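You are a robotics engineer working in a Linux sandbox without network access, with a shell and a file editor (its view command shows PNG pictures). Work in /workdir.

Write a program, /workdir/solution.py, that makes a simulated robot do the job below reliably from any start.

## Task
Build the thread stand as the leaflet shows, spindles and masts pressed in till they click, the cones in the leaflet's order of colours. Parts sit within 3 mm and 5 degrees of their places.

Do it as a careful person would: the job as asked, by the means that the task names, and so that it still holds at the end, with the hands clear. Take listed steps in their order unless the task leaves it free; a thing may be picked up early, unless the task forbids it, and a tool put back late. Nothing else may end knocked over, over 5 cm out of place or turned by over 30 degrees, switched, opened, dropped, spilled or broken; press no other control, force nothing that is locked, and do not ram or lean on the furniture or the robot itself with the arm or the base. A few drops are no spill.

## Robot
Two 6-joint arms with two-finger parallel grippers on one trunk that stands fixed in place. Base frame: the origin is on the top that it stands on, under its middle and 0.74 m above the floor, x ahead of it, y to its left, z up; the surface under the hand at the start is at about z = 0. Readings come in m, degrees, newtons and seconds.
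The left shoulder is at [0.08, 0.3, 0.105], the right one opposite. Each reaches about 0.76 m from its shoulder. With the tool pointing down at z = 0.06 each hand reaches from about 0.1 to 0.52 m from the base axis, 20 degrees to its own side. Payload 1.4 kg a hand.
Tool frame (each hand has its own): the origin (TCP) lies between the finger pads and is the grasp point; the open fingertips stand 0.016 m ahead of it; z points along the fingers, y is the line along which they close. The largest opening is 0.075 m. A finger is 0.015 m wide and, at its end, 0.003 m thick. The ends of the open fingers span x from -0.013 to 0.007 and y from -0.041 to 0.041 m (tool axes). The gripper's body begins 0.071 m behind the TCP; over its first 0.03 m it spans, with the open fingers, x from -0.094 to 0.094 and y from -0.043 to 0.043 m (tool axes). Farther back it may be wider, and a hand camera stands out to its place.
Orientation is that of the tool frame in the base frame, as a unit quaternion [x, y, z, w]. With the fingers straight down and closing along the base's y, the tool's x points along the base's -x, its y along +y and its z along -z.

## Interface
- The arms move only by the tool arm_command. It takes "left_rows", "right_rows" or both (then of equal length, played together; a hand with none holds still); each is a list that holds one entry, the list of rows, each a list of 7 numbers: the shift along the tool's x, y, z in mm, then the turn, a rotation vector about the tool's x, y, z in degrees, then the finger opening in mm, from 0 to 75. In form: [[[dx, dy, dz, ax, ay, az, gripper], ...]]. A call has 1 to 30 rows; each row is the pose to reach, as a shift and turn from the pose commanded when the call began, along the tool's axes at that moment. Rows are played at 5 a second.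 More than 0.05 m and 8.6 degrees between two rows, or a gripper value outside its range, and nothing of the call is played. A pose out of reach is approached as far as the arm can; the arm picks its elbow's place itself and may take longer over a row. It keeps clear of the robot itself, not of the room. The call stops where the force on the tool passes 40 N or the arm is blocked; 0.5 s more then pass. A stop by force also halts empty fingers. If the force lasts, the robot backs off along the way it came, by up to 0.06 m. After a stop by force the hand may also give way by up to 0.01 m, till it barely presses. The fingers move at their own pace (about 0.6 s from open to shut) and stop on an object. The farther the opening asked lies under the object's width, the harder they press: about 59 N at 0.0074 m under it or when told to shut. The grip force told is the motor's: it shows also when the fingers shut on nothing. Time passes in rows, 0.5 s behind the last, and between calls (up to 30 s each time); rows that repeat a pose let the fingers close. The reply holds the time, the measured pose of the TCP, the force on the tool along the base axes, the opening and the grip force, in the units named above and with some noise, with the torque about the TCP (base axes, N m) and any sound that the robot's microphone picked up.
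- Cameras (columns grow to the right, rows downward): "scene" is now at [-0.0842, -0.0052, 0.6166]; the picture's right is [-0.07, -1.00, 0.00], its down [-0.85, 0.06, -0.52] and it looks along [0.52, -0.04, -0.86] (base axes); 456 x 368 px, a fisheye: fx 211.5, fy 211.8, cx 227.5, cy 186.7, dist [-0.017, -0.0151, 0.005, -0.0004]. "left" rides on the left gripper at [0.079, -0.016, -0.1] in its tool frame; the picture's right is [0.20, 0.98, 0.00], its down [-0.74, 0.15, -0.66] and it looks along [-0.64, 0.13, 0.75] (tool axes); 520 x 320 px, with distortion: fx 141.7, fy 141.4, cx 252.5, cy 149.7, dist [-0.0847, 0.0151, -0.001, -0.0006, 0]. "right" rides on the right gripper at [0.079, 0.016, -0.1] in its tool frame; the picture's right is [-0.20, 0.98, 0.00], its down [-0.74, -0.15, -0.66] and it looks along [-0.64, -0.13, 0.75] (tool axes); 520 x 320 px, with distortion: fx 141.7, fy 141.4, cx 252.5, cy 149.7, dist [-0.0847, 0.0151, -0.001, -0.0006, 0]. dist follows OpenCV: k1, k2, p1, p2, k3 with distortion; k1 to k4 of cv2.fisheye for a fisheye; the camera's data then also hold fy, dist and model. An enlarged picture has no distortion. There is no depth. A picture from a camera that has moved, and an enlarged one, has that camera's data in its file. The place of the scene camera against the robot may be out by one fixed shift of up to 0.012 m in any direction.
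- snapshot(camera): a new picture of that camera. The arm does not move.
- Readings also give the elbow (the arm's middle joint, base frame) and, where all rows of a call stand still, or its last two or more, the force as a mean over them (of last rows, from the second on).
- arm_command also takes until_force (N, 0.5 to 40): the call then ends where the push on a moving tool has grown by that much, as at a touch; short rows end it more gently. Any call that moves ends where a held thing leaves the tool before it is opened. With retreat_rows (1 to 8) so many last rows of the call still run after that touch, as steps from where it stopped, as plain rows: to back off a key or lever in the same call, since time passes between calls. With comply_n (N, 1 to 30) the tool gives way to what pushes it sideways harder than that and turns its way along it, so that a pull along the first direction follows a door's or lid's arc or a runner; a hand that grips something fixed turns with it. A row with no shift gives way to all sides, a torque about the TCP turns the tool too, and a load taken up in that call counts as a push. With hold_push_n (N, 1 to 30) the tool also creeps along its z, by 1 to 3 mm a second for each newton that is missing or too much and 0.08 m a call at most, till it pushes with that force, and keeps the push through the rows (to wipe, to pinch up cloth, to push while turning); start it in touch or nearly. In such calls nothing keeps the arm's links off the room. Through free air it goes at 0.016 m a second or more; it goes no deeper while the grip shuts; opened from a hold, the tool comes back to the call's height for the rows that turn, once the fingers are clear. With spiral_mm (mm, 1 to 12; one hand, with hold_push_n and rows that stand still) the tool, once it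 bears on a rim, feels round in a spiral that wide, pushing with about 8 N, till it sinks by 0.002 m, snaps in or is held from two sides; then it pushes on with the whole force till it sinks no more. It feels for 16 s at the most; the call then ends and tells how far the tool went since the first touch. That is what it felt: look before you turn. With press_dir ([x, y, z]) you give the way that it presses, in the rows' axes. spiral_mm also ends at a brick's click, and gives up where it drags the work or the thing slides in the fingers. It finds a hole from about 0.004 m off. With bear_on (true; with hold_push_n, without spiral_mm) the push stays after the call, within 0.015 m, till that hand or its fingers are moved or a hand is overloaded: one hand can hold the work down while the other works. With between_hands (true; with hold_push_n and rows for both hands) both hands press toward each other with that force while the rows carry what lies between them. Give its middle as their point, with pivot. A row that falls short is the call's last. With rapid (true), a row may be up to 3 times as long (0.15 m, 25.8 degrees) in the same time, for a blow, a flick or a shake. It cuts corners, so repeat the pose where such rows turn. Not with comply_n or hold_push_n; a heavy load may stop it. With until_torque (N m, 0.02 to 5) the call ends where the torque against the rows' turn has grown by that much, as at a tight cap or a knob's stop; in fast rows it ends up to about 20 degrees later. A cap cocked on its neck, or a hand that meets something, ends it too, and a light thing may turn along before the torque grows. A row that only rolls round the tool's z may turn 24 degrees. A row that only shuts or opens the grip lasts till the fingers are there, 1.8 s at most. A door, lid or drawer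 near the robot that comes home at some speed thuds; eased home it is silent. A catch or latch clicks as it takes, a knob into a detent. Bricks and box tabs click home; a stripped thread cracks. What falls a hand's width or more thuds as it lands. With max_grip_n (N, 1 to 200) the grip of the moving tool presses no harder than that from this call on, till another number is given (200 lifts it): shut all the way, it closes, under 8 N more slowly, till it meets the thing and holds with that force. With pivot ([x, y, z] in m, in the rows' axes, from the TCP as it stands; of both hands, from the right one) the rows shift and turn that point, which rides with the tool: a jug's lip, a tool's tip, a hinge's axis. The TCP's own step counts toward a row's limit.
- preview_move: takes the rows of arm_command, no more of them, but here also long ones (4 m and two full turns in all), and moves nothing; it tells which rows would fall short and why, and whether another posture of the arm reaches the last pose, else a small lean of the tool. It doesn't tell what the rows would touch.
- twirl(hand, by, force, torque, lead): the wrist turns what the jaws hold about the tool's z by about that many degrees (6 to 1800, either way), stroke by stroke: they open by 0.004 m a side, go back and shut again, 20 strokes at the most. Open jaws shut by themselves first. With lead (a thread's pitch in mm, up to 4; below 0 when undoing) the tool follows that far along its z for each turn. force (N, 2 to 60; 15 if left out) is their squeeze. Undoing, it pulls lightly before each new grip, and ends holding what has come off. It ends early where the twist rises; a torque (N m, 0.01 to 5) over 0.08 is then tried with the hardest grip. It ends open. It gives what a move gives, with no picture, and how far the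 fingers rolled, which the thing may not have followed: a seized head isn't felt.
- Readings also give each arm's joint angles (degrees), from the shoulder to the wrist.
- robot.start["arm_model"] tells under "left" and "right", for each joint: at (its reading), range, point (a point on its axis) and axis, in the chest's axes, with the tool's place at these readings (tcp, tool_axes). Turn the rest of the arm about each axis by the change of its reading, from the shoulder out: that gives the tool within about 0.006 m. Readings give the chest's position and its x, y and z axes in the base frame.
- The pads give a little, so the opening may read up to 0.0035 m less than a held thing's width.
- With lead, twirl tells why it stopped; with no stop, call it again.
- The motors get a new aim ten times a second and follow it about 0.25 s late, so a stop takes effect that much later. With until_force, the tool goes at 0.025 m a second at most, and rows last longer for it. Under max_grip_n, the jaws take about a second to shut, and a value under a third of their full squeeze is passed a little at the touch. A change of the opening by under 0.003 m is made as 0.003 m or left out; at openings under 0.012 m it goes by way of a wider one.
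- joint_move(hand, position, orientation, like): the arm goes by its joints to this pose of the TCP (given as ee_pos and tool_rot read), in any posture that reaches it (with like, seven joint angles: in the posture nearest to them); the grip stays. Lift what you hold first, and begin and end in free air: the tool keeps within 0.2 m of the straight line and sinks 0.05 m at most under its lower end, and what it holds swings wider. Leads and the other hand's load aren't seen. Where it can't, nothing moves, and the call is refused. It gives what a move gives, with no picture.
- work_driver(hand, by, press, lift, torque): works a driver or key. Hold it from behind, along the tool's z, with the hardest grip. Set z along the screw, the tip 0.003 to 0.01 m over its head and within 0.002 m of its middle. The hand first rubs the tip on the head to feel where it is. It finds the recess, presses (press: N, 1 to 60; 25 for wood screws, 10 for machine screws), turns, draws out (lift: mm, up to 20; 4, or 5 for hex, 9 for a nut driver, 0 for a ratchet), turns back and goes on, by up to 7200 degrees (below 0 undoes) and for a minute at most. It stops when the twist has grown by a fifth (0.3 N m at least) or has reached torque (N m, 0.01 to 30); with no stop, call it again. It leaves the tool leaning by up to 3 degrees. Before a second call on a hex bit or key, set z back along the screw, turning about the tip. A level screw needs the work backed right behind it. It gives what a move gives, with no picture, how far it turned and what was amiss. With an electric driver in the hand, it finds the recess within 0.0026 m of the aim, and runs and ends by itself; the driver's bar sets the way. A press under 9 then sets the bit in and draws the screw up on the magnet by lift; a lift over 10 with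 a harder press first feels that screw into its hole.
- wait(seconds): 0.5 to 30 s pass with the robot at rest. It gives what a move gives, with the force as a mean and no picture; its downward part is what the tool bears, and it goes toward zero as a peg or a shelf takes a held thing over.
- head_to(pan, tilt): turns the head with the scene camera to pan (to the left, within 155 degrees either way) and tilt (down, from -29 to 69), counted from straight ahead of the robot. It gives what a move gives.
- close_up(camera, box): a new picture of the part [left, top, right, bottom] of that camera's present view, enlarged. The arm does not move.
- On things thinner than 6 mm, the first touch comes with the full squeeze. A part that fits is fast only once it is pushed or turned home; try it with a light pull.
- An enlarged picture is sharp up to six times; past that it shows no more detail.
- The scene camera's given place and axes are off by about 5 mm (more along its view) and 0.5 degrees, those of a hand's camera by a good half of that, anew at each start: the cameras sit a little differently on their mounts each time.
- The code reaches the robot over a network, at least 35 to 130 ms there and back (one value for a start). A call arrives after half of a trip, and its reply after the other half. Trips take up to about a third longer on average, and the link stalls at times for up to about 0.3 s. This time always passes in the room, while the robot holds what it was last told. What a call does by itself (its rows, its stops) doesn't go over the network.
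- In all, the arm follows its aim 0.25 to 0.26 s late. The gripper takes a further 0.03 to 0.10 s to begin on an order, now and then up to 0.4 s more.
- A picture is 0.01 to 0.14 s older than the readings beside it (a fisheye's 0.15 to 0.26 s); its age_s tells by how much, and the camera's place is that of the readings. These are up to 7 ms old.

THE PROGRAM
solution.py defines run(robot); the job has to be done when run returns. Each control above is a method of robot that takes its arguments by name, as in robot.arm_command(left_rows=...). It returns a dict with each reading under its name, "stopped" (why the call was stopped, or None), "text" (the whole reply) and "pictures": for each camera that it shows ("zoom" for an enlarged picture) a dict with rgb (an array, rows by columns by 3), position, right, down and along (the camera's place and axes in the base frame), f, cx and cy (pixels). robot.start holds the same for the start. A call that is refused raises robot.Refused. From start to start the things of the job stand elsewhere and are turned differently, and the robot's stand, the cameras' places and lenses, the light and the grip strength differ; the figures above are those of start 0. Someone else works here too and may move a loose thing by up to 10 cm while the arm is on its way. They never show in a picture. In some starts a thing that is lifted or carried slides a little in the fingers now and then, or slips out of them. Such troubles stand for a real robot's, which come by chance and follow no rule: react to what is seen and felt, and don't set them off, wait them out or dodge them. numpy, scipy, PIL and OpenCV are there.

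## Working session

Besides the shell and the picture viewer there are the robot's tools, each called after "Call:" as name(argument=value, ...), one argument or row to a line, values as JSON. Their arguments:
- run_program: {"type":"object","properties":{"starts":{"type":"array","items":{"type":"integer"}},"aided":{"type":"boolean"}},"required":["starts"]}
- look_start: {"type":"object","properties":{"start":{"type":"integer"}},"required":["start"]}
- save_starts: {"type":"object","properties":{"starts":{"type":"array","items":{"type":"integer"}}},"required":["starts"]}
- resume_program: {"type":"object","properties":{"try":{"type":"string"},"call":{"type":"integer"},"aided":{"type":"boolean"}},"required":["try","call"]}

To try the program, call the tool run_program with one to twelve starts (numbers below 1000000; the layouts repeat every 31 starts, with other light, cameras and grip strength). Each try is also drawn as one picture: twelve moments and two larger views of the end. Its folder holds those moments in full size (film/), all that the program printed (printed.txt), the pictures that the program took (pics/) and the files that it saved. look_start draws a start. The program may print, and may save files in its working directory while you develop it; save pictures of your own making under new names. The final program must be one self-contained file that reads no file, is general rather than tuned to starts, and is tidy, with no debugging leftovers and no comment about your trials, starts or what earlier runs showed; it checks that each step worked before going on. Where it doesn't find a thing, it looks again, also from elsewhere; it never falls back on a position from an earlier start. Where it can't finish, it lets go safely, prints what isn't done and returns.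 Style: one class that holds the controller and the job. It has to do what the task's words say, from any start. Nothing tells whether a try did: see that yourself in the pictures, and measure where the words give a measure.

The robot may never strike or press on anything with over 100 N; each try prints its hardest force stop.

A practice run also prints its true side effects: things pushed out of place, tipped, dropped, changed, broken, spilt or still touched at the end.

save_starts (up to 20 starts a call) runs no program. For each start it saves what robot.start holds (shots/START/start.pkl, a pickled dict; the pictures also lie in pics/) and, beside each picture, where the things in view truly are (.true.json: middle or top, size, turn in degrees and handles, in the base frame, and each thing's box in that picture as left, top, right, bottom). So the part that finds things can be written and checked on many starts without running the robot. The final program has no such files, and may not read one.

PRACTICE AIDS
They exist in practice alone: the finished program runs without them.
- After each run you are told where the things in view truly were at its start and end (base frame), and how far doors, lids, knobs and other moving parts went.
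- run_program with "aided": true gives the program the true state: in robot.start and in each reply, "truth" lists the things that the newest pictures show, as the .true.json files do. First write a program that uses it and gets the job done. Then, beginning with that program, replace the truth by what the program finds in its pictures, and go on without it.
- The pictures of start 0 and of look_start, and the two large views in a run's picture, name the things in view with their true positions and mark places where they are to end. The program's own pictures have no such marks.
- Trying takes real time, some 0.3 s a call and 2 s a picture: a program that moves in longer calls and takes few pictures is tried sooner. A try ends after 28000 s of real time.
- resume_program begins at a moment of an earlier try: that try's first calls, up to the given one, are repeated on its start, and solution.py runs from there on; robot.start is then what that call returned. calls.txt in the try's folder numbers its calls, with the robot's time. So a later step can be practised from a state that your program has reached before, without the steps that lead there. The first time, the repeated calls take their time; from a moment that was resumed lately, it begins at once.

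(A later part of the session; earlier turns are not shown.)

```bash
cd /workdir && cat src/60_plan.py
```

```text
# ---------------------------------------------------------------- planning

GRIP_HEIGHTS = {'spindle': (0.066, 0.082, 0.05), 'mast': (0.115, 0.135, 0.08), 'holder': (0.024, 0.032, 0.04),
                'cone': (0.06, 0.07, 0.05, 0.036, 0.022)}
FRICTION = np.array([0.2, 0.5, 0.5, 0.35, 0.4, 0.4])
JERK = np.array([0.12, 0.25, 0.35, 0.12, 0.08, 0.08])
SHOULDER = np.eye(6)[1]
WEIGHT = {'spindle': 0.2, 'mast': 1.0, 'holder': 0.15, 'cone': 0.85, 'bar': 1.1}
STIFFNESS = np.array([80.0, 80.0, 80.0, 10.0, 10.0, 10.0])
ALLOWANCE = {'ground': 0.008, 'robot': -0.019}
NEVER = 60.0


@lru_cache(maxsize=None)
def hand_points(hand, millimetres):
    solids = hand_solids(hand, millimetres / 1000)
    return np.vstack([s.surface(0.007 if k in (0, 3) else 0.014) for k, s in enumerate(solids)])


def clearances(P, obstacles, enough=0.03):
    """For each set of points in P, its least distance from the obstacles."""
    x, y, z = across = np.ascontiguousarray(P.reshape(-1, 3).T)
    gaps, lowest, highest = np.full(len(x), enough), across.min(1), across.max(1)
    boxes = np.array([thing.box for thing in obstacles]) + [[-enough], [enough]]
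    for k in np.flatnonzero(((boxes[:, 0] < highest) & (boxes[:, 1] > lowest)).all(1)):
        (x0, y0, z0), (x1, y1, z1) = boxes[k]
        near = np.flatnonzero((x > x0) & (x < x1) & (y > y0) & (y < y1) & (z > z0) & (z < z1))
        if len(near):
            distances = obstacles[k].distance(across[:, near].T)
            if obstacles[k].kind == 'ground':
                distances = np.minimum(distances, 3 * distances)
            gaps[near] = np.minimum(gaps[near], distances + ALLOWANCE.get(obstacles[k].kind, 0))
    return gaps.reshape(P.shape[:2]).min(1)


def room_along(hand, joints, points, obstacles):
    """The room that the arm and the points on its tool have at each of these postures."""
    T, bends, axes = arm_chain(hand, joints)
    P = points @ T[:, :3, :3].transpose(0, 2, 1) + T[:, None, :3, 3]
    wrist = bends[:, 4:5] + axes[:, 4:5] * [[0], [0.065]]
    bones = np.concatenate([np.linspace(bends[:, 2], bends[:, 3], 6, axis=1), wrist], axis=1)
    upper, Q = (bends[:, 2] - bends[:, 1]) / UPPER_ARM, P - bends[:, None, 1]
    along = (Q @ upper[..., None])[..., 0]
    aside = np.sqrt(np.maximum(np.einsum('ijk,ijk->ij', Q, Q) - along ** 2, 0))
    own = corner_distance(aside - 0.068, abs(along - UPPER_ARM / 2) - UPPER_ARM / 2 - 0.034).min(1) - 0.006
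    return np.min([clearances(P, obstacles, 0.04), clearances(bones, obstacles, 0.09) - 0.045, own], axis=0)


class Grip:
    """A way to hold a part: the tool's pose in the part's frame, the width between the pads, and its cost."""

    def __init__(self, T, width, cost=0.0):
        self.T, self.width, self.cost = T, width, cost
        self.camera_below = T[2, 0] < 0.05

    def eased(self):
        """A holder rights itself, so a hand that leans far may let it go on the edge of its flange."""
        toward = unit(self.T[:3, 2] * [1, 1, 0])
        tip = np.clip(angle_between(self.T[:3, 2], -UP) - 35, 0, 30)
        return Grip(pose(0.02 * toward, turn(cross(UP, toward), tip)) @ pose(-0.02 * toward) @ self.T, self.width)


def grip_depths(kind, lean):
    """How far ahead of the TCP the part's axis may pass. A tapered part bears on the fingers' ends, and a lying
    rod is pinched by their very corners."""
    if kind == 'holder':
        return [0.01]
    if kind == 'cone':
        return [0, 0.007] if abs(lean) > 45 else [0.007]
    if abs(lean) > 45:
        ahead = np.sign(lean) * tool_axes(0, lean)[0]
        return [0.016 + (max(-0.010 * ahead[0], 0.005 * ahead[0]) - 0.0028) / ahead[2]]
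    return [0, 0.01] if abs(lean) > 25 else [0]


@lru_cache(maxsize=None)
def grips(kind):
    part, found = Thing(kind, np.eye(4)), []
    if kind == 'bar':
        for roll, width in ((0, 0.022), (90, 0.012), (270, 0.012)):
            for lean, depth, along in product(range(-40, 41, 5), (0.005, 0.010), 0.029 * np.arange(-3, 4)):
                R = turn([0, 1, 0], roll) @ tool_axes(90, lean)
                T = pose(part.middle + [0, along, 0], R) @ pose([0, 0, -depth])
                found.append(Grip(T, width, (lean / 30) ** 2 + 50 * depth + 35 * abs(along) + (3 if roll else 0)))
    else:
        leans = [*range(-130, -60, 10), *range(-60, 70, 5), *range(70, 141, 10)]
        for (rank, height), lean in product(enumerate(GRIP_HEIGHTS[kind]), leans):
            depths = grip_depths(kind, lean) if rank < 2 or abs(lean) > 45 else []
            for depth in depths:
                T = pose([0, 0, height], tool_axes(0, lean)) @ pose([0 if kind in RODS else 0.002, 0, -depth])
                solid = next(s for s in part.solids if s.z1 > height - 0.006)
                width = 2 * np.interp(height - 0.006, [solid.z0, solid.z1], [solid.r0, solid.r1])
                awkward = min(((abs(lean) - 10) / 20) ** 2, 1 + abs(lean) / 50)
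                found.append(Grip(T, width, awkward + 0.5 * rank + 60 * (depth - depths[0]) + (lean < 0)))
    body = np.vstack([s.surface(0.01) for hand in SIDE for s in hand_solids(hand, 0)[6:]])
    return sorted((g for g in found if part.distance(apply(g.T, body)).min() > 0.008), key=lambda g: g.cost)


def pushing(hand, q, point, force):
    """The joint command under which the soft arm, standing at q, pushes `point` of its tool down."""
    T, points, axes = arm_chain(hand, q)
    lever = (T[..., :3, :3] @ point + T[..., :3, 3])[..., None, :] - points
    return q - np.degrees((axes[..., 0] * lever[..., 1] - axes[..., 1] * lever[..., 0]) * force / STIFFNESS)


def bearing(arm, q):
    """The joint command under which the arm stays at q with what it holds."""
    return pushing(arm.hand, q, arm.held.centre, -WEIGHT[arm.held.kind]) if arm.held else q


def posture_costs(arm, T, push=None):
    """How awkward the arm is at each of these tool poses; `push` is a point of the tool that has to press."""
    q = joints_for(arm.hand, T) - np.degrees(arm.x[:6])
    margin = joint_margin(q)
    if push is not None:
        margin = np.minimum(margin, joint_margin(pushing(arm.hand, q, push, 25)))
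    costs = np.maximum(0, (9 - margin) / 4) ** 2 + (q[..., 4] / 50) ** 2 + (q[..., 5] / 70) ** 2
    return np.where(margin < 2.5, NEVER, costs)


# A pose T of the tool at its work, with the straight way `free` by which the open hand comes or leaves, the
# straight way `carry` by which it brings or lifts the part, and the slot that it serves.
Way = namedtuple('Way', 'cost T free carry opening slot')
Plan = namedtuple('Plan', 'cost arm part grip take put targets')


def sight_costs(arm, T, foot, eye, screens):
    """Aiming needs the part's foot in plain view of both cameras, and them to look across each other."""
    P, place, lens = hand_points(arm.hand, 20) - foot, apply(T[0], foot), (T @ arm.mount)[:, :3, 3]
    aside = np.sqrt(((P * P).sum(1) - (unit(eye - place) @ T[:, :3, :3] @ P.T) ** 2).min(1))
    across = abs(wrap(heading(place - eye) - heading(place - lens), 180))
    past = clearances(np.linspace(place, lens, 16, axis=1), screens) if screens else 1
    _, down, ahead = apply(inverse(arm.mount), foot)
    faults = np.broadcast_arrays((0.025 - aside) / 0.02, (65 - across) / 40, 1.2 - past / 0.01,
                                 8 * (abs(down) / ahead - 0.9))
    return [3, 1.5, 4, 24] @ np.clip(faults, 0, 1)


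def crowding_cost(room):
    return max(0, (0.013 - room) / 0.004) ** 2 + max(0, -room / 0.001)


def best_way(arm, part, grip, carry, obstacles, bound=NEVER, eye=None, press=False):
    """The cheapest way to have the part, where it is, in this grip. `eye` is to see the part's foot."""
    foot, lying = inverse(grip.T)[:3, 3], part.kind != 'bar' and part.lean > 45
    spins = np.arange(0, 360, 180 if part.kind == 'bar' else 10)
    if lying:
        spins = heading(-part.T[2, :3]) - heading(grip.T[:3, 2]) + np.array([0, -8, 8])
    T = part.T @ pose(np.zeros(3), about(2, np.radians(spins))) @ grip.T
    costs = np.where(T[:, 2, 2] < 0.2, posture_costs(arm, T, foot if press else None), NEVER)
    T, costs = T[costs < bound], costs[costs < bound]
    if len(T) == 0:
        return None
    frees = np.array([-0.075 * T[:, :3, 2], np.tile(0.07 * UP, (len(T), 1))])
    costs = np.maximum(costs, posture_costs(arm, shifted(T, carry)))
    costs = np.maximum(costs, posture_costs(arm, shifted(T, frees))) + [[0], [0.2]] + lying * (T[:, 2, 1] / 0.2) ** 2
    costs[1, abs(T[:, 2, 1]) > 0.3] = NEVER
    for S in arm.shunned:
        near, aligned = np.linalg.norm(T[:, :3, 3] - S[:3, 3], axis=1) < 0.025, (T * S)[:, :3, :3].sum((1, 2)) > 2.93
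        costs += 3 * (near & aligned)
    if eye is not None and part.kind != 'bar':
        screens = [t for t in obstacles if press and t.kind == 'cone']
        costs += sight_costs(arm, shifted(T, 0.7 * carry), foot, eye, screens)

    body = [t for t in obstacles if t.kind == 'robot' and t.distance(part.centre) < 0.15]

    @lru_cache(maxsize=None)
    def room(k, opening, way=None):
        """The arm's own guard keeps the hand off the robot's body as if the fingers were wide open."""
        steps = [0 * carry] if way is None else [*np.outer((0.15, 0.3, 0.5, 0.75, 1), frees[way, k]),
                                                 *np.outer((0.3, 0.65, 1), carry)]
        joints = joints_for(arm.hand, shifted(T[k], np.array(steps)))
        return min(room_along(arm.hand, joints, hand_points(arm.hand, millimetres), things).min()
                   for millimetres, things in ((round(opening * 1000), obstacles), (75, body)) if things)

    best = None
    for way, k in zip(*np.unravel_index(np.argsort(costs, axis=None), costs.shape)):
        for extra, spare in ((0, 0.024), (0.4, 0.015), (1.5, 0.009)):
            cost, opening = costs[way, k] + extra, min(grip.width + spare, 0.075)
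            if cost >= bound or room(k, opening) < -0.015:
                break
            if cost + crowding_cost(room(k, opening)) < bound:
                cost += crowding_cost(min(room(k, opening), room(k, opening, way)))
                if cost < bound:
                    best, bound = Way(cost, T[k], frees[way, k], carry, opening, None), cost
    return best


def raised(hand, T, height):
    """Joints for the tool this much higher, leaning outward as far as it must to reach."""
    outward = unit(cross(T[:3, 3] - arm_foot(hand), UP))
    leans = Rot.from_rotvec(np.outer(np.radians(np.arange(0, 61, 5)), outward)).as_matrix()
    q = joints_for(hand, pose(T[:3, 3] + height * UP, leans @ T[:3, :3]))
    return np.clip(q[np.argmax(np.minimum(joint_margin(q), 6))], JOINT_LOW + 2, JOINT_HIGH - 2)


def through(hand, postures):
    """Postures in short steps from the first through the others."""
    path = [postures[0]]
    for a, b in zip(postures, postures[1:]):
        distance, angle = gap(tool_pose(hand, a), tool_pose(hand, b))
        count = int(max(distance / 0.025, angle / 6, abs(b - a).max() / 5)) + 1
        path += list(np.linspace(a, b, count + 1)[1:])


def slowing(path):
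    """The postures after the first, with short last steps and a rest: the links swing on after the motors stop."""
    last = len(path) - 1
    steps = np.r_[np.arange(1, last - 1), last - np.array([1.3, 0.75, 0.35, 0.1, 0, 0])]
    return np.transpose([np.interp(steps, np.arange(last + 1), angles) for angles in path.T])


def route(hand, start, goal, points, obstacles):
    """Postures from one tool pose to another that keep clear of the obstacles, or as clear as can be."""
    a, b = (joints_for(hand, T) for T in (start, goal))
    heights = (0, 0.03, 0.07, 0.12, 0.18)
    vias = [[raised(hand, T, h) for T, h in ((start, i), (goal, j)) if h]
            for i, j in sorted(product(heights, heights), key=sum)]

    def detours():
        """Ways by a further posture, the lowest first: what slips from high up is hard to find again."""
        random, found = np.random.default_rng(0), []
        for ends in 5 * vias:
            middle = (a + b) / 2 + random.normal(size=6) * [25, 12, 12, 12, 18, 25]
            found.append(ends[:1] + [raised(hand, tool_pose(hand, middle), random.uniform(0, 0.12))] + ends[1:])
        yield from sorted(found, key=lambda via: tool_pose(hand, np.array(via))[:, 2, 3].max())

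    best = (np.inf, None)
    for via in chain(vias, detours()):
        path = through(hand, [a, *via, b])
        room, gone = room_along(hand, path, points, obstacles), np.arange(len(path))
        wanted = np.minimum(0.028, np.minimum(room[0] + 0.004 * gone, room[-1] + 0.004 * gone[::-1]))
        lack = (wanted - room).max()
        if lack < best[0]:
            best = (lack, path)
        if lack < 0.003:
            break
    return best[1]
```

```bash
cd /workdir && sed -n 1,420p src/70_job.py
```

```text
# ---------------------------------------------------------------- the job

class Hitch(Exception):
    """A step did not go as it should."""


@contextmanager
def forgiving():
    """Whatever goes wrong ends this block, and the job goes on."""
    try:
        yield
    except Exception as hitch:
        print(f'trying again: {hitch}')


@contextmanager
def shunning(arm, T):
    """If this block fails for any reason but a slip, later plans prefer other poses than T."""
    try:
        yield
    except Hitch as hitch:
        arm.shunned += [] if 'left the tool' in str(hitch) else [T] * (3 if 'reach' in str(hitch) else 1)
        raise


class Slot:
    """A place for a part: its pose in the base's frame, and how far above it the part engages."""

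    def __init__(self, name, kind, T, entry=0.0, colour=None):
        self.name, self.kind, self.T, self.entry, self.colour = name, kind, T, entry, colour or COLOUR_OF[kind]
        self.pressed = self.done = False

    def part(self, base):
        return Thing(self.kind, base @ self.T, colour=self.colour)


def stand_slots(colours):
    """The places on the stand, in the leaflet's order."""
    steps = [('spindle', SPINDLE_HOLES, -0.016, 0.016), ('holder', SPINDLE_HOLES, 0.0, 0.085),
             ('cone', SPINDLE_HOLES, 0.0045, 0.08), ('mast', MAST_HOLES, -0.016, 0.016)]
    slots = [Slot(f'{kind} {k + 1}', kind, pose(hole + height * UP), entry, colours[k] if kind == 'cone' else None)
             for kind, holes, height, entry in steps for k, hole in enumerate(holes)]
    for slot in slots:
        slot.pressed = slot.colour == 'steel'
    return slots + [Slot('the guide bar', 'bar', pose(0.134 * UP), 0.018)]


def within(misses, tolerance):
    """Whether these misses are within the tolerance sideways, and small in height."""
    return np.linalg.norm(misses[:, :2], axis=1).max() < tolerance and abs(misses[:, 2]).max() < 0.003


def parked_joints(hand):
    return np.array([98.0 * SIDE[hand], 12, 55, 80, 0, 0])


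SQUEEZE = {'spindle': 200, 'mast': 200, 'holder': 25, 'cone': 20, 'bar': 40}
Lookout = namedtuple('Lookout', 'hand place yaw')
LOOKOUTS = [Lookout(hand, [x, y, 0.21], yaw) for hand, x, y, yaw in (
    ('right', 0.06, -0.28, 0), ('right', 0.09, -0.15, 70), ('right', -0.12, -0.3, -10), ('right', -0.2, -0.1, 80),
    ('left', 0.09, 0.2, -70), ('left', 0.03, 0.3, 0), ('left', -0.15, 0.4, 30), ('left', -0.2, 0.12, -80))]
ROUNDS, REGRIP, SCENE_DOUBT = 60, 3.0, 0.0012


class Job:
    def __init__(self, robot):
        self.robot = robot
        self.arms = [ArmState(hand, robot.start) for hand in ('right', 'left')]
        self.scene = self.base = self.bench = self.rack = None
        self.fixtures = HEAD_POST + [arm_links(hand, parked_joints(hand))[0] for hand in SIDE]
        self.loose, self.slots, self.mirages = [], [], []
        self.clicked = False

    # ------------------------------------------------------------ moving

    def call(self, name, **arguments):
        reply = getattr(self.robot, name)(**arguments)
        for arm in self.arms:
            arm.update(reply)
        heard = [line for line in reply['text'].splitlines() if line.startswith('heard')]
        self.clicked |= any('snap' in line or 'click' in line for line in heard)
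        return reply

    def play(self, arm, poses, **options):
        """Commands these poses, in rows short enough."""
        path = []
        for before, T in zip([arm.command] + poses, poses):
            distance, angle = gap(before, T)
            count = int(max(distance / 0.045, angle / 8)) + 1
            path += [blend(before, T, (k + 1) / count) for k in range(count)]
        for first in range(0, len(path), 30):
            steps = [inverse(arm.command) @ T for T in path[first:first + 30]]
            rows = [np.r_[1000 * D[:3, 3], np.degrees(rotvec(D[:3, :3])), 1000 * arm.opening].tolist() for D in steps]
            try:
                reply = self.call('arm_command', **{arm.hand + '_rows': [rows]}, **options)
            except self.robot.Refused as refusal:
                raise Hitch(f'a move was refused: {refusal}')
            arm.command = path[first:first + 30][-1]
            if reply['stopped'] or 'out of reach' in reply['text']:
                self.lose_step()
                arm.halted = True
                if 'left the tool' in reply['text']:
                    arm.held = None
                raise Hitch(f"the {arm.hand} arm stopped: {reply['stopped'] or 'out of reach'}")

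    def follow(self, arm, poses):
        """Takes the tool through these true poses; each joint's command leads by its friction and its load."""
        q, commands = arm.q, []
        lead = joints_for(arm.hand, arm.command) - bearing(arm, q)
        for T in poses:
            before, q = q, arm.joints_to(T)
            lead = np.clip(np.clip(lead, -FRICTION, FRICTION) + 4 * (q - before), -FRICTION, FRICTION)
            commands.append(tool_pose(arm.hand, bearing(arm, q) + lead))
        self.play(arm, commands + commands[-1:])

    def glide(self, arm, T, step=0.012):
        """Goes straight to T."""
        start = arm.tool
        distance, angle = gap(start, T)
        count = int(max(distance / step, angle / 4)) + 1
        self.follow(arm, [blend(start, T, (k + 1) / count) for k in range(count)])

    def travel(self, arm, T):
        """Goes to T round whatever is in the way."""
        self.regain_step(arm)
        points = hand_points(arm.hand, round(1000 * max(arm.width, arm.opening)))
        if arm.held:
            points = np.vstack([points, apply(arm.held.T, arm.held.surface(0.008))])
        path = slowing(route(arm.hand, arm.tool, T, points, self.obstacles()))
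        self.follow(arm, [tool_pose(arm.hand, q) for q in path])

    def settle(self, arm, T, points, tolerance):
        """Brings these points of the tool where pose T has them, moving as few joints as will do."""
        boost, last = np.zeros(6), np.zeros(6)
        weights = np.r_[np.tile([2 / tolerance, 2 / tolerance, 1000], len(points)), 170, 170, 125]
        for _ in range(8):
            now = arm.tool
            misses, twist = apply(T, points) - apply(now, points), difference(T, now)[3:]
            if within(misses, tolerance) and np.linalg.norm(twist) < np.radians(1):
                return
            _, origins, axes = arm_chain(arm.hand, arm.q)
            J = np.vstack([joint_twists(origins, axes, p)[:3] for p in apply(now, points)] + [axes.T])
            J, wanted, options = np.radians(J) * weights[:, None], np.r_[misses.ravel(), twist] * weights, []
            for use in np.array(list(product((True, False), repeat=6))[:-1]):
                step = np.zeros(6)
                step[use] = np.linalg.lstsq(J[:, use], wanted, rcond=None)[0]
                options.append((((J @ step - wanted) ** 2).sum() + ((J * JERK)[:, use] ** 2).sum(), step))
            step = min(options, key=lambda option: option[0])[1]
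            way, before = np.sign(step), arm.q
            boost = np.where(way == last, boost, 0)
            idle = np.clip(joints_for(arm.hand, arm.command) - bearing(arm, before), -0.7 * FRICTION, 0.7 * FRICTION)
            q = bearing(arm, before) + np.where(way != 0, step + way * (FRICTION + boost), idle)
            self.play(arm, [tool_pose(arm.hand, np.clip(q, JOINT_LOW, JOINT_HIGH))])
            boost, last = boost + 0.12 * ((arm.q - before) * way < 0.5 * abs(step)), way

    def set_fingers(self, arm, opening, **options):
        arm.opening = opening
        self.play(arm, [arm.command], **options)

    def lose_step(self):
        """A stop or a joint move sets the commanded poses of both arms to about the measured ones."""
        for arm in self.arms:
            arm.command, arm.in_step = arm.read.copy(), False

    def regain_step(self, arm):
        """A joint move on the spot makes this arm's commanded pose exactly known again."""
        if arm.in_step:
            return
        T = shifted(arm.read, 0.002 * UP)
        try:
            self.call('joint_move', hand=arm.hand, position=T[:3, 3].tolist(),
                      orientation=Rot.from_matrix(T[:3, :3]).as_quat().tolist())
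            self.lose_step()
            arm.command, arm.in_step = T, True
        except self.robot.Refused:
            pass

    def rise(self, arm, height):
        start = arm.tool
        self.follow(arm, [tool_pose(arm.hand, raised(arm.hand, start, h)) for h in np.arange(0.01, height, 0.02)])
        arm.halted = False

    def hover(self, arm, point, yaw, tilt):
        """Goes to a point given in the workplace's frame; the hand leans more where it has to."""
        T = pose(apply(self.bench, point), tool_axes(yaw, tilt))
        self.travel(arm, arm.tool_at(raised(arm.hand, T, 0)))
        self.register(arm)

    def park(self, arm):
        T = tool_pose(arm.hand, parked_joints(arm.hand))
        if gap(arm.tool, T)[0] > 0.04:
            self.travel(arm, T)

    # ------------------------------------------------------------ seeing

    def step(self):
        """The empty places of the leaflet's first step that is not done."""
        waiting = [slot for slot in self.slots if not slot.done]
        return [slot for slot in waiting if slot.kind == waiting[0].kind]

    def built(self):
        return [slot.part(self.base) for slot in self.slots if slot.done]

    def things(self, but=None):
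        stand = [Thing('base', self.base)] + self.built() if self.base is not None else []
        return [t for t in stand + self.loose + ([self.rack] if self.rack else []) if t is not but]

    def obstacles(self, but=None):
        return self.fixtures + self.things(but)

    def clutter(self, but=None):
        """What hides a lying rod, or might be taken for one."""
        rim = Thing('rim', self.base, BASE_RIM)
        return [t for t in self.obstacles(but) if t.kind not in ('ground', 'base', 'rack')] + [rim]

    def floor(self, P):
        """The height of what things at these places rest on."""
        supports = [Thing('mat', self.bench, [MAT]), Thing('base', self.base)] + ([self.rack] if self.rack else [])
        return np.max([t.box[1, 2] * (t.distance(P * [1, 1, 0] + MAT_Z * UP) < 0.001) for t in supports], axis=0)

    def zoom(self, arm, points, margin=0.0):
        """An enlarged picture of these points, by this arm's camera or, for None, by the scene camera."""
        wide = View(arm.lens, arm.camera_at(arm.q)[0]) if arm else self.scene
        points = np.array([p + d for p in points for d in margin * np.vstack([np.eye(3), -np.eye(3)])])
        points = points[(points - wide.eye) @ wide.T[:3, 2] > 0.5 * np.linalg.norm(points - wide.eye, axis=1)]
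        if len(points) == 0:
            return None
        uv = np.clip(wide.project(points), 0, [wide.w, wide.h])
        box = np.r_[np.floor(uv.min(0)), np.ceil(uv.max(0))].astype(int)
        if min(box[2:] - box[:2]) < 8:
            return None
        picture = self.robot.close_up(camera=arm.hand if arm else 'scene', box=box.tolist())['pictures']['zoom']
        view = View(picture, wide.T, arm.white if arm else self.scene.white)
        view.cover = list(HEAD_POST)
        for other in self.arms:
            solids = hand_solids(other.hand, other.width)
            links = arm_links(other.hand, other.q + np.degrees(other.x[:6]))
            view.cover += [Thing('robot', other.tool, solids[:7] if other is arm else solids)]
            view.cover += links[:2] if other is arm else links
        return view

    def sight(self, guess, reaches):
        """The base's pose near this guess, as the scene camera sees it, or None."""
        view = self.zoom(None, apply(guess, BASE_CORNERS), 0.015 + reaches[0])
        sighting = view and next(filter(None, (sight_base(view, guess, reach) for reach in reaches)), None)
        if sighting is None or sighting.marks < 3:
            return None

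        def misses(x):
            return sighting.misses(self.scene.T, nudged(guess, np.array([x[0], x[1], 0, 0, 0, x[2]])))
        x = least_squares(misses, np.zeros(3), x_scale=0.01, loss='soft_l1', f_scale=0.4).x
        return nudged(guess, np.array([x[0], x[1], 0, 0, 0, x[2]])) if np.median(abs(misses(x))) < 0.5 else None

    def track_base(self, far=False):
        """Finds where the base lies now; with `far` also where it has been moved a long way."""
        base = self.sight(self.base, (0.006, 0.02))
        if base is None and far:
            sighted = (self.sight(guess, (0.03,)) for guess in base_guesses(self.overview()))
            base = next((T for T in sighted if T is not None), None)
        if base is not None:
            self.base = base

    def register(self, arm):
        """Lets the hand's camera see the base, to learn where the hand truly is."""
        reach = min(0.05, 2.5 * np.linalg.norm(arm.doubts(self.base[:3, 3])) + 0.004)
        view = self.zoom(arm, apply(self.base, BASE_TOP), max(0.012, reach))
        if view is None:
            return False
        sighting = sight_base(view, self.base, reach)
        if sighting is None and 0.012 <= reach < 0.025:
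            sighting = sight_base(view, self.base, 0.011)
        if not (sighting and arm.learn(arm.joints_of(view.data), sighting.view.T, sighting.information(self.base))):
            return False
        if arm.white is None:
            arm.white = white_of(sighting.view, self.base)
        return True

    def look_at(self, part, arm=None, margin=0.025):
        """The loose part as it lies now, or None if it is not there. It also shows the arm where its hand is."""
        near, far = arm and self.zoom(arm, part.points(), margin), self.zoom(None, part.points(), 0.02)
        views, others = [view for view in (near, far) if view], self.things(part)
        if near:
            near.doubts = arm.doubts(part.centre, SCENE_DOUBT)
        found = views and (self.fit_lying_rod if part.view else self.fit_at_rest)(part, views, others)
        if not found:
            return None
        return found.at(shifted(found.T, -arm.adjust(found.centre, -found.drift, SCENE_DOUBT))) if near else found

    def fit_at_rest(self, part, views, others):
        found = fit_along(part, views, resting_spread(part, 0.005), others)
        if len(views) > 1 and (part.lean > 25 or found.match < 0.45):
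            free = fit(fit(part, views, motions(0.007, 7), others), views, motions(0.003, 3), others)
            found = max(found, free, key=lambda f: f.match)
        if len(views) > 1 and part.lean > 25 and found.match < 0.45 and part.kind in ('cone', 'holder'):
            free = fit_anyhow(part, views, others)
            found = free if free.match > 0.47 and min(t.distance(free.centre) for t in others) > 0.004 else found
        if part.kind == 'bar':
            rolled = found.turned([0, 1, 0], np.copysign(90, found.T[2, 0]))
            rolled = fit(rolled, views, resting_spread(found, 0.003), others)
            found = max(found, rolled, key=lambda f: f.match * (0.3 + np.mean([eyelet_share(v, f) for v in views])))
        return found if found.match > LEAST_MATCH[part.kind] else None

    def fit_lying_rod(self, rod, views, others):
        """The rod where the nearest view agrees with the one that it was found in, with its point where that shows."""
        found = rested(rod, [views[0], rod.view], self.obstacles(rod), self.clutter(rod))
        if found.match < LEAST_STEEL:
            return None
        spread = motions([0.001, 0.001, 0.0003], [0.3, 0.3, 1])
        found = fit_ends(found, views, spread, others, self.base)
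        flipped = found.turned([1, 0, 0], 180)
        votes = rod.votes + sum(taper(view, found, others) - taper(view, flipped, others)
                                for view in (views if rod.votes else views + [rod.view]))
        found.votes = flipped.votes = abs(votes)
        return found if votes > 0 else fit(flipped, views, spread, others)

    def search(self, overview, arm, kind, colour, count):
        """Looks closely at each patch of the colour in the overview, till `count` such parts are known."""
        part, found = Thing(kind, np.eye(4), colour=colour), []
        fixed = [t for t in self.fixtures if t.kind in ('leaflet', 'robot')]
        alike = [t for t in self.things() if t.colour == part.colour or t.kind == 'base' and kind != 'holder']
        area = Thing('area', self.bench, [OWN_AREA])
        for point in patches(overview, part.colour, 0.008, area, fixed + alike)[:count + 4] if count > 0 else ():
            if any(t.distance(point) < 0.012 for t in found):
                continue
            view = self.zoom(arm, [point], 1.3 * part.radius + 0.01)
            thing = view and identify(part, view, point, self.things() + found, self.floor)
            if self.credible(thing) and area.distance(thing.centre * [1, 1, 0]) < 0.005 and min(
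                    t.distance(thing.centre) for t in self.things() + found + fixed) > 0.004:
                found.append(thing)
            if sum(t.match > 0.5 for t in found) >= count:
                break
        return sorted(found, key=lambda t: -t.match)[:max(count, 0)]

    def overview(self, arm=None):
        return self.zoom(arm, apply(self.bench, OWN_AREA.surface(0.05)))

    def missing(self, kind, colour=None):
        """How many such parts are neither on the stand nor known to lie anywhere."""
        return (sum(slot.kind == kind and colour in (None, slot.colour) for slot in self.slots)
                - sum(thing.kind == kind and colour in (None, thing.colour) for thing in self.things()))

    def search_rack(self, overview):
        """Finds the rack, and the missing rods that stand in it."""
        before, now = self.rack, self.rack and self.look_at(self.rack)
        self.rack = None
        self.rack = now or next(iter(self.search(overview, None, 'rack', None, 1)), before)
        if before and gap(before.T, self.rack.T)[0] > 0.005:
            self.loose = [t for t in self.loose if t.kind not in RODS]
        rods = [Thing(kind, self.rack.T @ pose(socket)) for kind, socket in RACK_SOCKETS if self.rack]
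        self.search_places(rods, before is not None)

    def search_stand(self):
        """Finds missing parts of the present step that have fallen into one of its places."""
        slots = self.step()
        self.search_places([Thing(slot.kind, shifted(self.base, 0.006 * slot.pressed * UP) @ slot.T, colour=colour)
                            for slot in slots for colour in sorted({s.colour for s in slots})], True)

    def search_places(self, guesses, fallen):
        """Looks for missing parts at these poses. A rod that has fallen into a hole may lean far."""
        for part in guesses:
            if self.missing(part.kind, part.colour) > 0 and all(level_gap(t.T, part.T) > 0.01 for t in self.loose):
                view = fallen and part.kind in RODS and self.zoom(None, part.points(), 0.5 * part.height)
                if view:
                    stuck = leant(part, view, np.r_[part.T[:2, 3], self.floor(part.centre)], self.things())
                    part = stuck if stuck.match > 0.5 and self.apart(stuck) else part
                self.loose += filter(self.credible, [self.look_at(part)])

    def glimpses(self, arm):
        """What looks like a missing rod to one camera, as it goes over the workplace piece by piece."""
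        rods = [Thing(kind, np.eye(4)) for kind in RODS if self.missing(kind) > 0]
        supports, known, found = self.obstacles(), self.clutter(), []
        for rod, place in product(rods, apply(self.bench, TILES)):
            view = (arm is None or np.linalg.norm(place - arm.tool[:3, 3]) < 0.38) and self.zoom(arm, [place], 0.14)
            for guess in steel_streaks(view, place, rod, known) if view else ():
                now = rested(guess, [view], supports, known)
                now.view = view
                found += [now] if now.match > LEAST_STEEL else []
            view = arm is None and self.zoom(None, [place, place + rod.height * UP], 0.11)
            for guess in upright_streaks(view, place, rod, self.built() + self.loose, self.floor) if view else ():
                spread = motions([0.005, 0.001, 0.0003], [0.5, 0.5, 0], turn(UP, heading(guess.centre - view.eye)))
                now = fit(guess, [view], spread, self.things(), 2)
                found += [now] if now.match > 0.54 and now.seen > 0.4 else []
        return sorted(found, key=lambda t: -t.match * t.height)

    def search_rods(self, arm):
        """Looks for missing rods that lie or stand about, and checks each from elsewhere with a hand's camera."""
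        for rod in self.glimpses(arm)[:6]:
            nearest = sorted(LOOKOUTS, key=lambda out: np.linalg.norm(apply(self.bench, out.place) - rod.centre))
            for lookout in nearest[:3]:
                if self.missing(rod.kind) > 0 and self.credible(rod) and self.apart(rod):
                    other = self.look_out(lookout)
                    if rod.view is None or np.linalg.norm(rod.view.eye - apply(other.tool, other.mount[:3, 3])) > 0.08:
                        now = self.look_at(rod, other, 0.07)
                        if now and self.apart(now):
                            self.loose.append(now)
                            break
            else:
                self.mirages.append(rod)

    def apart(self, rod):
        """Whether this rod is another than those that are known."""
        return all(t.distance(rod.points(0.01)).mean() > 0.008 for t in self.things() if t.kind in RODS)

    def credible(self, part):
        """Whether this is a part, and not one that a closer look has shown to be none."""
        return part and all(t.kind != part.kind or np.linalg.norm(t.centre - part.centre) > 0.006 for t in self.mirages)

    def survey(self, arm=None):
        """Checks that the loose parts are where they were, and looks for those that are missing."""
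        overview = self.overview(arm)
        if overview is None:
            return
        for part in [t for t in self.loose if t.colour != 'steel' and arm is None]:
            now = fit(part, [overview], resting_spread(part, 0.002), self.things(part), 1)
            if now.seen > 0.3 and (now.match < 0.3 or gap(now.T, part.T)[0] > 0.006):
                self.replace(part, self.look_at(part))
        for kind, colour in [('bar', None), ('holder', None)] + [('cone', colour) for colour in THREADS]:
            self.loose += self.search(overview, arm, kind, colour, self.missing(kind, colour))
```

```bash
cd /workdir && cat dev.py show.sh && sed -n 1,60p src/55_find.py
```

```text
import glob,json,pickle,sys,os
for f in sorted(glob.glob('/workdir/src/[1-6]*.py')): exec(compile(open(f).read(),f,'exec'))
from mont import mont
np.set_printoptions(precision=4,suppress=True,linewidth=200)
def load(p):
    p=p[:-4] if p.endswith('.png') else p
    d=json.load(open(p+'.json')); d['rgb']=cv2.imread(p+'.png')[...,::-1].copy()
    return View(d)
def save(name,im,scale=1):
    im=np.clip(im,0,255).astype(np.uint8)
    if im.ndim==3: im=im[...,::-1]
    if scale!=1: im=cv2.resize(im,None,fx=scale,fy=scale,interpolation=cv2.INTER_CUBIC)
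    cv2.imwrite('/workdir/view/'+name+'.png',im)
def last(k=1): return sorted(glob.glob('/workdir/runs/*'))[-k]
def survey_log(s,run='008'):
    d=pickle.load(open(f'/workdir/runs/{run}_start{s}/log.pkl','rb'))
    t=[t for t in d['truth'] if t['name']=='stand base'][0]
    base=pose([*t['centre'][:2],0.03],turn(UP,t['yaw']+90))@pose([0.0095,0,0])
    g=sight_base(View(d['base']),base,0.04)
    return d,base,g.view.T
def draw(view,thing,im,k=1,col=(255,0,255)):
    for s in thing.solids:
        uv=(view.project(apply(thing.T,s.corners))+0.5)*k-0.5
        cv2.polylines(im,[np.round(cv2.convexHull(uv.astype(np.float32))*16).astype(np.int32)],True,col,1,cv2.LINE_AA,4)
def crop(view,things,k=4,pad=10,size=None,lines=True):
    im=cv2.resize(view.rgb,None,fx=k,fy=k,interpolation=cv2.INTER_CUBIC)
    if lines:
        for t in things: draw(view,t,im,k)
    uv=view.project(things[0].outline); lo=np.maximum((uv.min(0)-pad)*k,0).astype(int); hi=((uv.max(0)+pad)*k).astype(int)
    return im[lo[1]:hi[1],lo[0]:hi[0],::-1].copy()
def picname(run,call):
    """file of the picture that call number `call` of the run took"""
    names=[l.split()[-1] for l in open(f'/workdir/runs/{run}/calls.txt') if l[:1].isdigit()]
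    k=sum(n in('close_up','snapshot') for n in names[:call])
    return sorted(glob.glob(f'/workdir/runs/{run}/pics/*.png'),key=lambda f:int(f.split('/')[-1].split('_')[0]))[3:][k-1]
def pics(run,calls,cols=2,scale=1.0): mont([picname(run,c) for c in calls],'/workdir/view/m.png',cols,scale)
def unpack(p):
    d,jpg,T,white,cover=p; d=dict(d); d['rgb']=cv2.imdecode(jpg,1); v=View(d,T,white)
    class S:
        def __init__(s,c): s.corners=c
    v.cover=[Thing('robot',T,[S(c) for c in cs]) for T,cs in cover]; return v
def fitfile(run,call):
    f=sorted(glob.glob(f'/workdir/runs/{run}/dbg/{call:04d}_*.pkl'))
    out=[]
    for p in f:
        th,spread,others,views=pickle.load(open(p,'rb')); mk=lambda L:[Thing(k,T,colour=c) for k,c,T in L if k in SHAPES]
        out.append((mk(th),spread,mk(others),[unpack(v) for v in views]))
    return out
def regcases(run,which='False'):
    L=open(f'/workdir/runs/{run}/log.txt').read().split('\n'); base=None
    for l in L:
        w=l.replace('[',' ').replace(']',' ').split()
        if len(w)>1 and w[1]=='base': base=pose(np.array(w[2:5],float)/1000,turn(UP,float(w[5])))
        if len(w)>2 and w[1]=='track' and w[2]!='FAILED': base=nudged(base,np.array([float(w[2]),float(w[3]),0,0,0,float(w[4])])/1000)
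        if len(w)>2 and w[1]=='reg' and w[2]==which:
            n=int(w[0]); F=fitfile(run,n+2)
            if F and len(F[0][3])==2:
                v=F[0][3][0]; p=load(picname(run,n))
                if np.allclose(p.data['position'],v.data['position'],atol=3e-4): yield n,View(p.data,v.T,v.white),base,F[0][0][0]
# show.sh RUN START FROM TO [grep-v pattern]
awk -v a=$3 -v b=$4 '$1+0>=a && $1+0<=b' runs/$1_start$2/log.txt | grep -Ev "${5:-zzzz}" | sed 's/\. / /g; s/\.\]/]/g; s/  */ /g' | cut -c1-${6:-135}


# ---------------------------------------------------------------- finding things

# The workplace, in the frame of the base as it is found: the mat, the leaflet behind it, and the room that
# the neighbours' work takes beside it.
MAT = Block((-0.17, 0.385), (-0.35, 0.365), (-BASE_Z, MAT_Z - BASE_Z))
OWN_AREA = Block((-0.34, 0.385), (-0.385, 0.57), (-BASE_Z, -BASE_Z))
TILES = grid([-0.22, -0.03, 0.16], [-0.28, -0.09, 0.1, 0.29, 0.47], -0.018).reshape(-1, 3)
LEAFLET = Block((-0.003, 0), (-0.216, 0.216), (0, 0.305))
LEAFLET_PLACE = pose([0.173, 0, MAT_Z - BASE_Z], turn([0, 1, 0], 33))
NEIGHBOURS = [(pose([0.06, -0.396, -BASE_Z], turn([0, 1, 0], 33)), Block((0, 0.1), (-0.5, 0), (0, 0.31))),
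              (np.eye(4), Block((-0.22, 0.3), (-0.9, -0.4), (-BASE_Z, 0.04))),
              (np.eye(4), Block((-0.4, 0), (0.61, 1.1), (-BASE_Z, 0.1))),
              (np.eye(4), Block((0, 0.4), (0.61, 1.1), (-BASE_Z, 0.26)))]
BAR_REST = [Block((-0.146, -0.098), (y - 0.008, y + 0.008), (MAT_Z - BASE_Z, -0.012)) for y in (-0.1, 0.1)] + [
    Block((-0.129, -0.115), (-0.1, 0.1), (MAT_Z - BASE_Z, -0.02))]
BASE_HOLES = [Block((-0.005, 0.005), (y - 0.005, y + 0.005), (0, 0)) for _, y, _ in (*SPINDLE_HOLES, *MAST_HOLES)]
BASE_RIM = [Block(x, y, (-0.006, 0)) for x, y in [
    *(((x - 0.002, x + 0.002), (-BASE_HALF, BASE_HALF)) for x in (-0.066, BASE_BACK)),
    *(((-0.066, BASE_BACK), (y - 0.002, y + 0.002)) for y in (-BASE_HALF, BASE_HALF))]]
BAR_ON_REST = pose([-0.122, 0, -0.012])
RACK_SOCKETS = [('spindle' if k < 2 else 'mast', np.array([0.042 * k, 0, 0.014])) for k in range(-3, 4)]
LEAFLET_CONES = np.array([[[0, y - 0.0142 * k, z - 0.0021 * k] for k in range(5)]
                          for y, z in ((-0.125, 0.212), (-0.0225, 0.074))])
RODS = ('spindle', 'mast')
LEAST_MATCH = {'spindle': 0.48, 'mast': 0.48, 'holder': 0.33, 'cone': 0.33, 'bar': 0.4, 'rack': 0.45}
LEAST_STEEL = 0.25
LYING = {'cone': 94.6, 'holder': 105.0, 'spindle': 90.0, 'mast': 90.0}


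def peaks(score, size, least):
    """Where a table of scores is highest within a window of this size, the highest first."""
    found = np.argwhere((score == ndimage.maximum_filter(score, size)) & (score > least))
    return sorted(map(tuple, found), key=lambda at: -score[at])


def base_guesses(view):
    """Poses at which a pale face of the base's size may lie, the likeliest first."""
    step, xs, ys = 0.004, np.arange(0.0, 0.8, 0.004), np.arange(-0.7, 0.7, 0.004)
    light = np.log(view.sample(grid(xs, ys, BASE_Z))[..., 2] + 20)
    near = grid(*[np.arange(-0.22, 0.221, step)] * 2, BASE_Z - 0.01)
    guesses = []
    for yaw in range(-40, 41, 8):
        gaps = SHAPES['base'][0].distance(apply(inverse(pose([0, 0, BASE_Z], turn(UP, yaw))), near))
        inside, around = gaps < -0.002, (gaps > 0.004) & (gaps < 0.03)
        score = cv2.filter2D(light, -1, np.float32(inside / inside.sum() - around / around.sum()))
        for i, j in peaks(score, 25, 0.05):
            guesses.append((score[i, j], pose([xs[i], ys[j], BASE_Z], turn(UP, yaw))))
    chosen = []
    for _, T in sorted(guesses, key=lambda g: -g[0]):
        if all(gap(T, other)[0] > 0.04 for other in chosen):
            chosen.append(T)
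    return chosen[:4]


def level_frame(T):
    """The nearest pose at which the base lies flat on the mat."""
    return pose([*T[:2, 3], BASE_Z], turn(UP, heading(T[:3, 0])))
```

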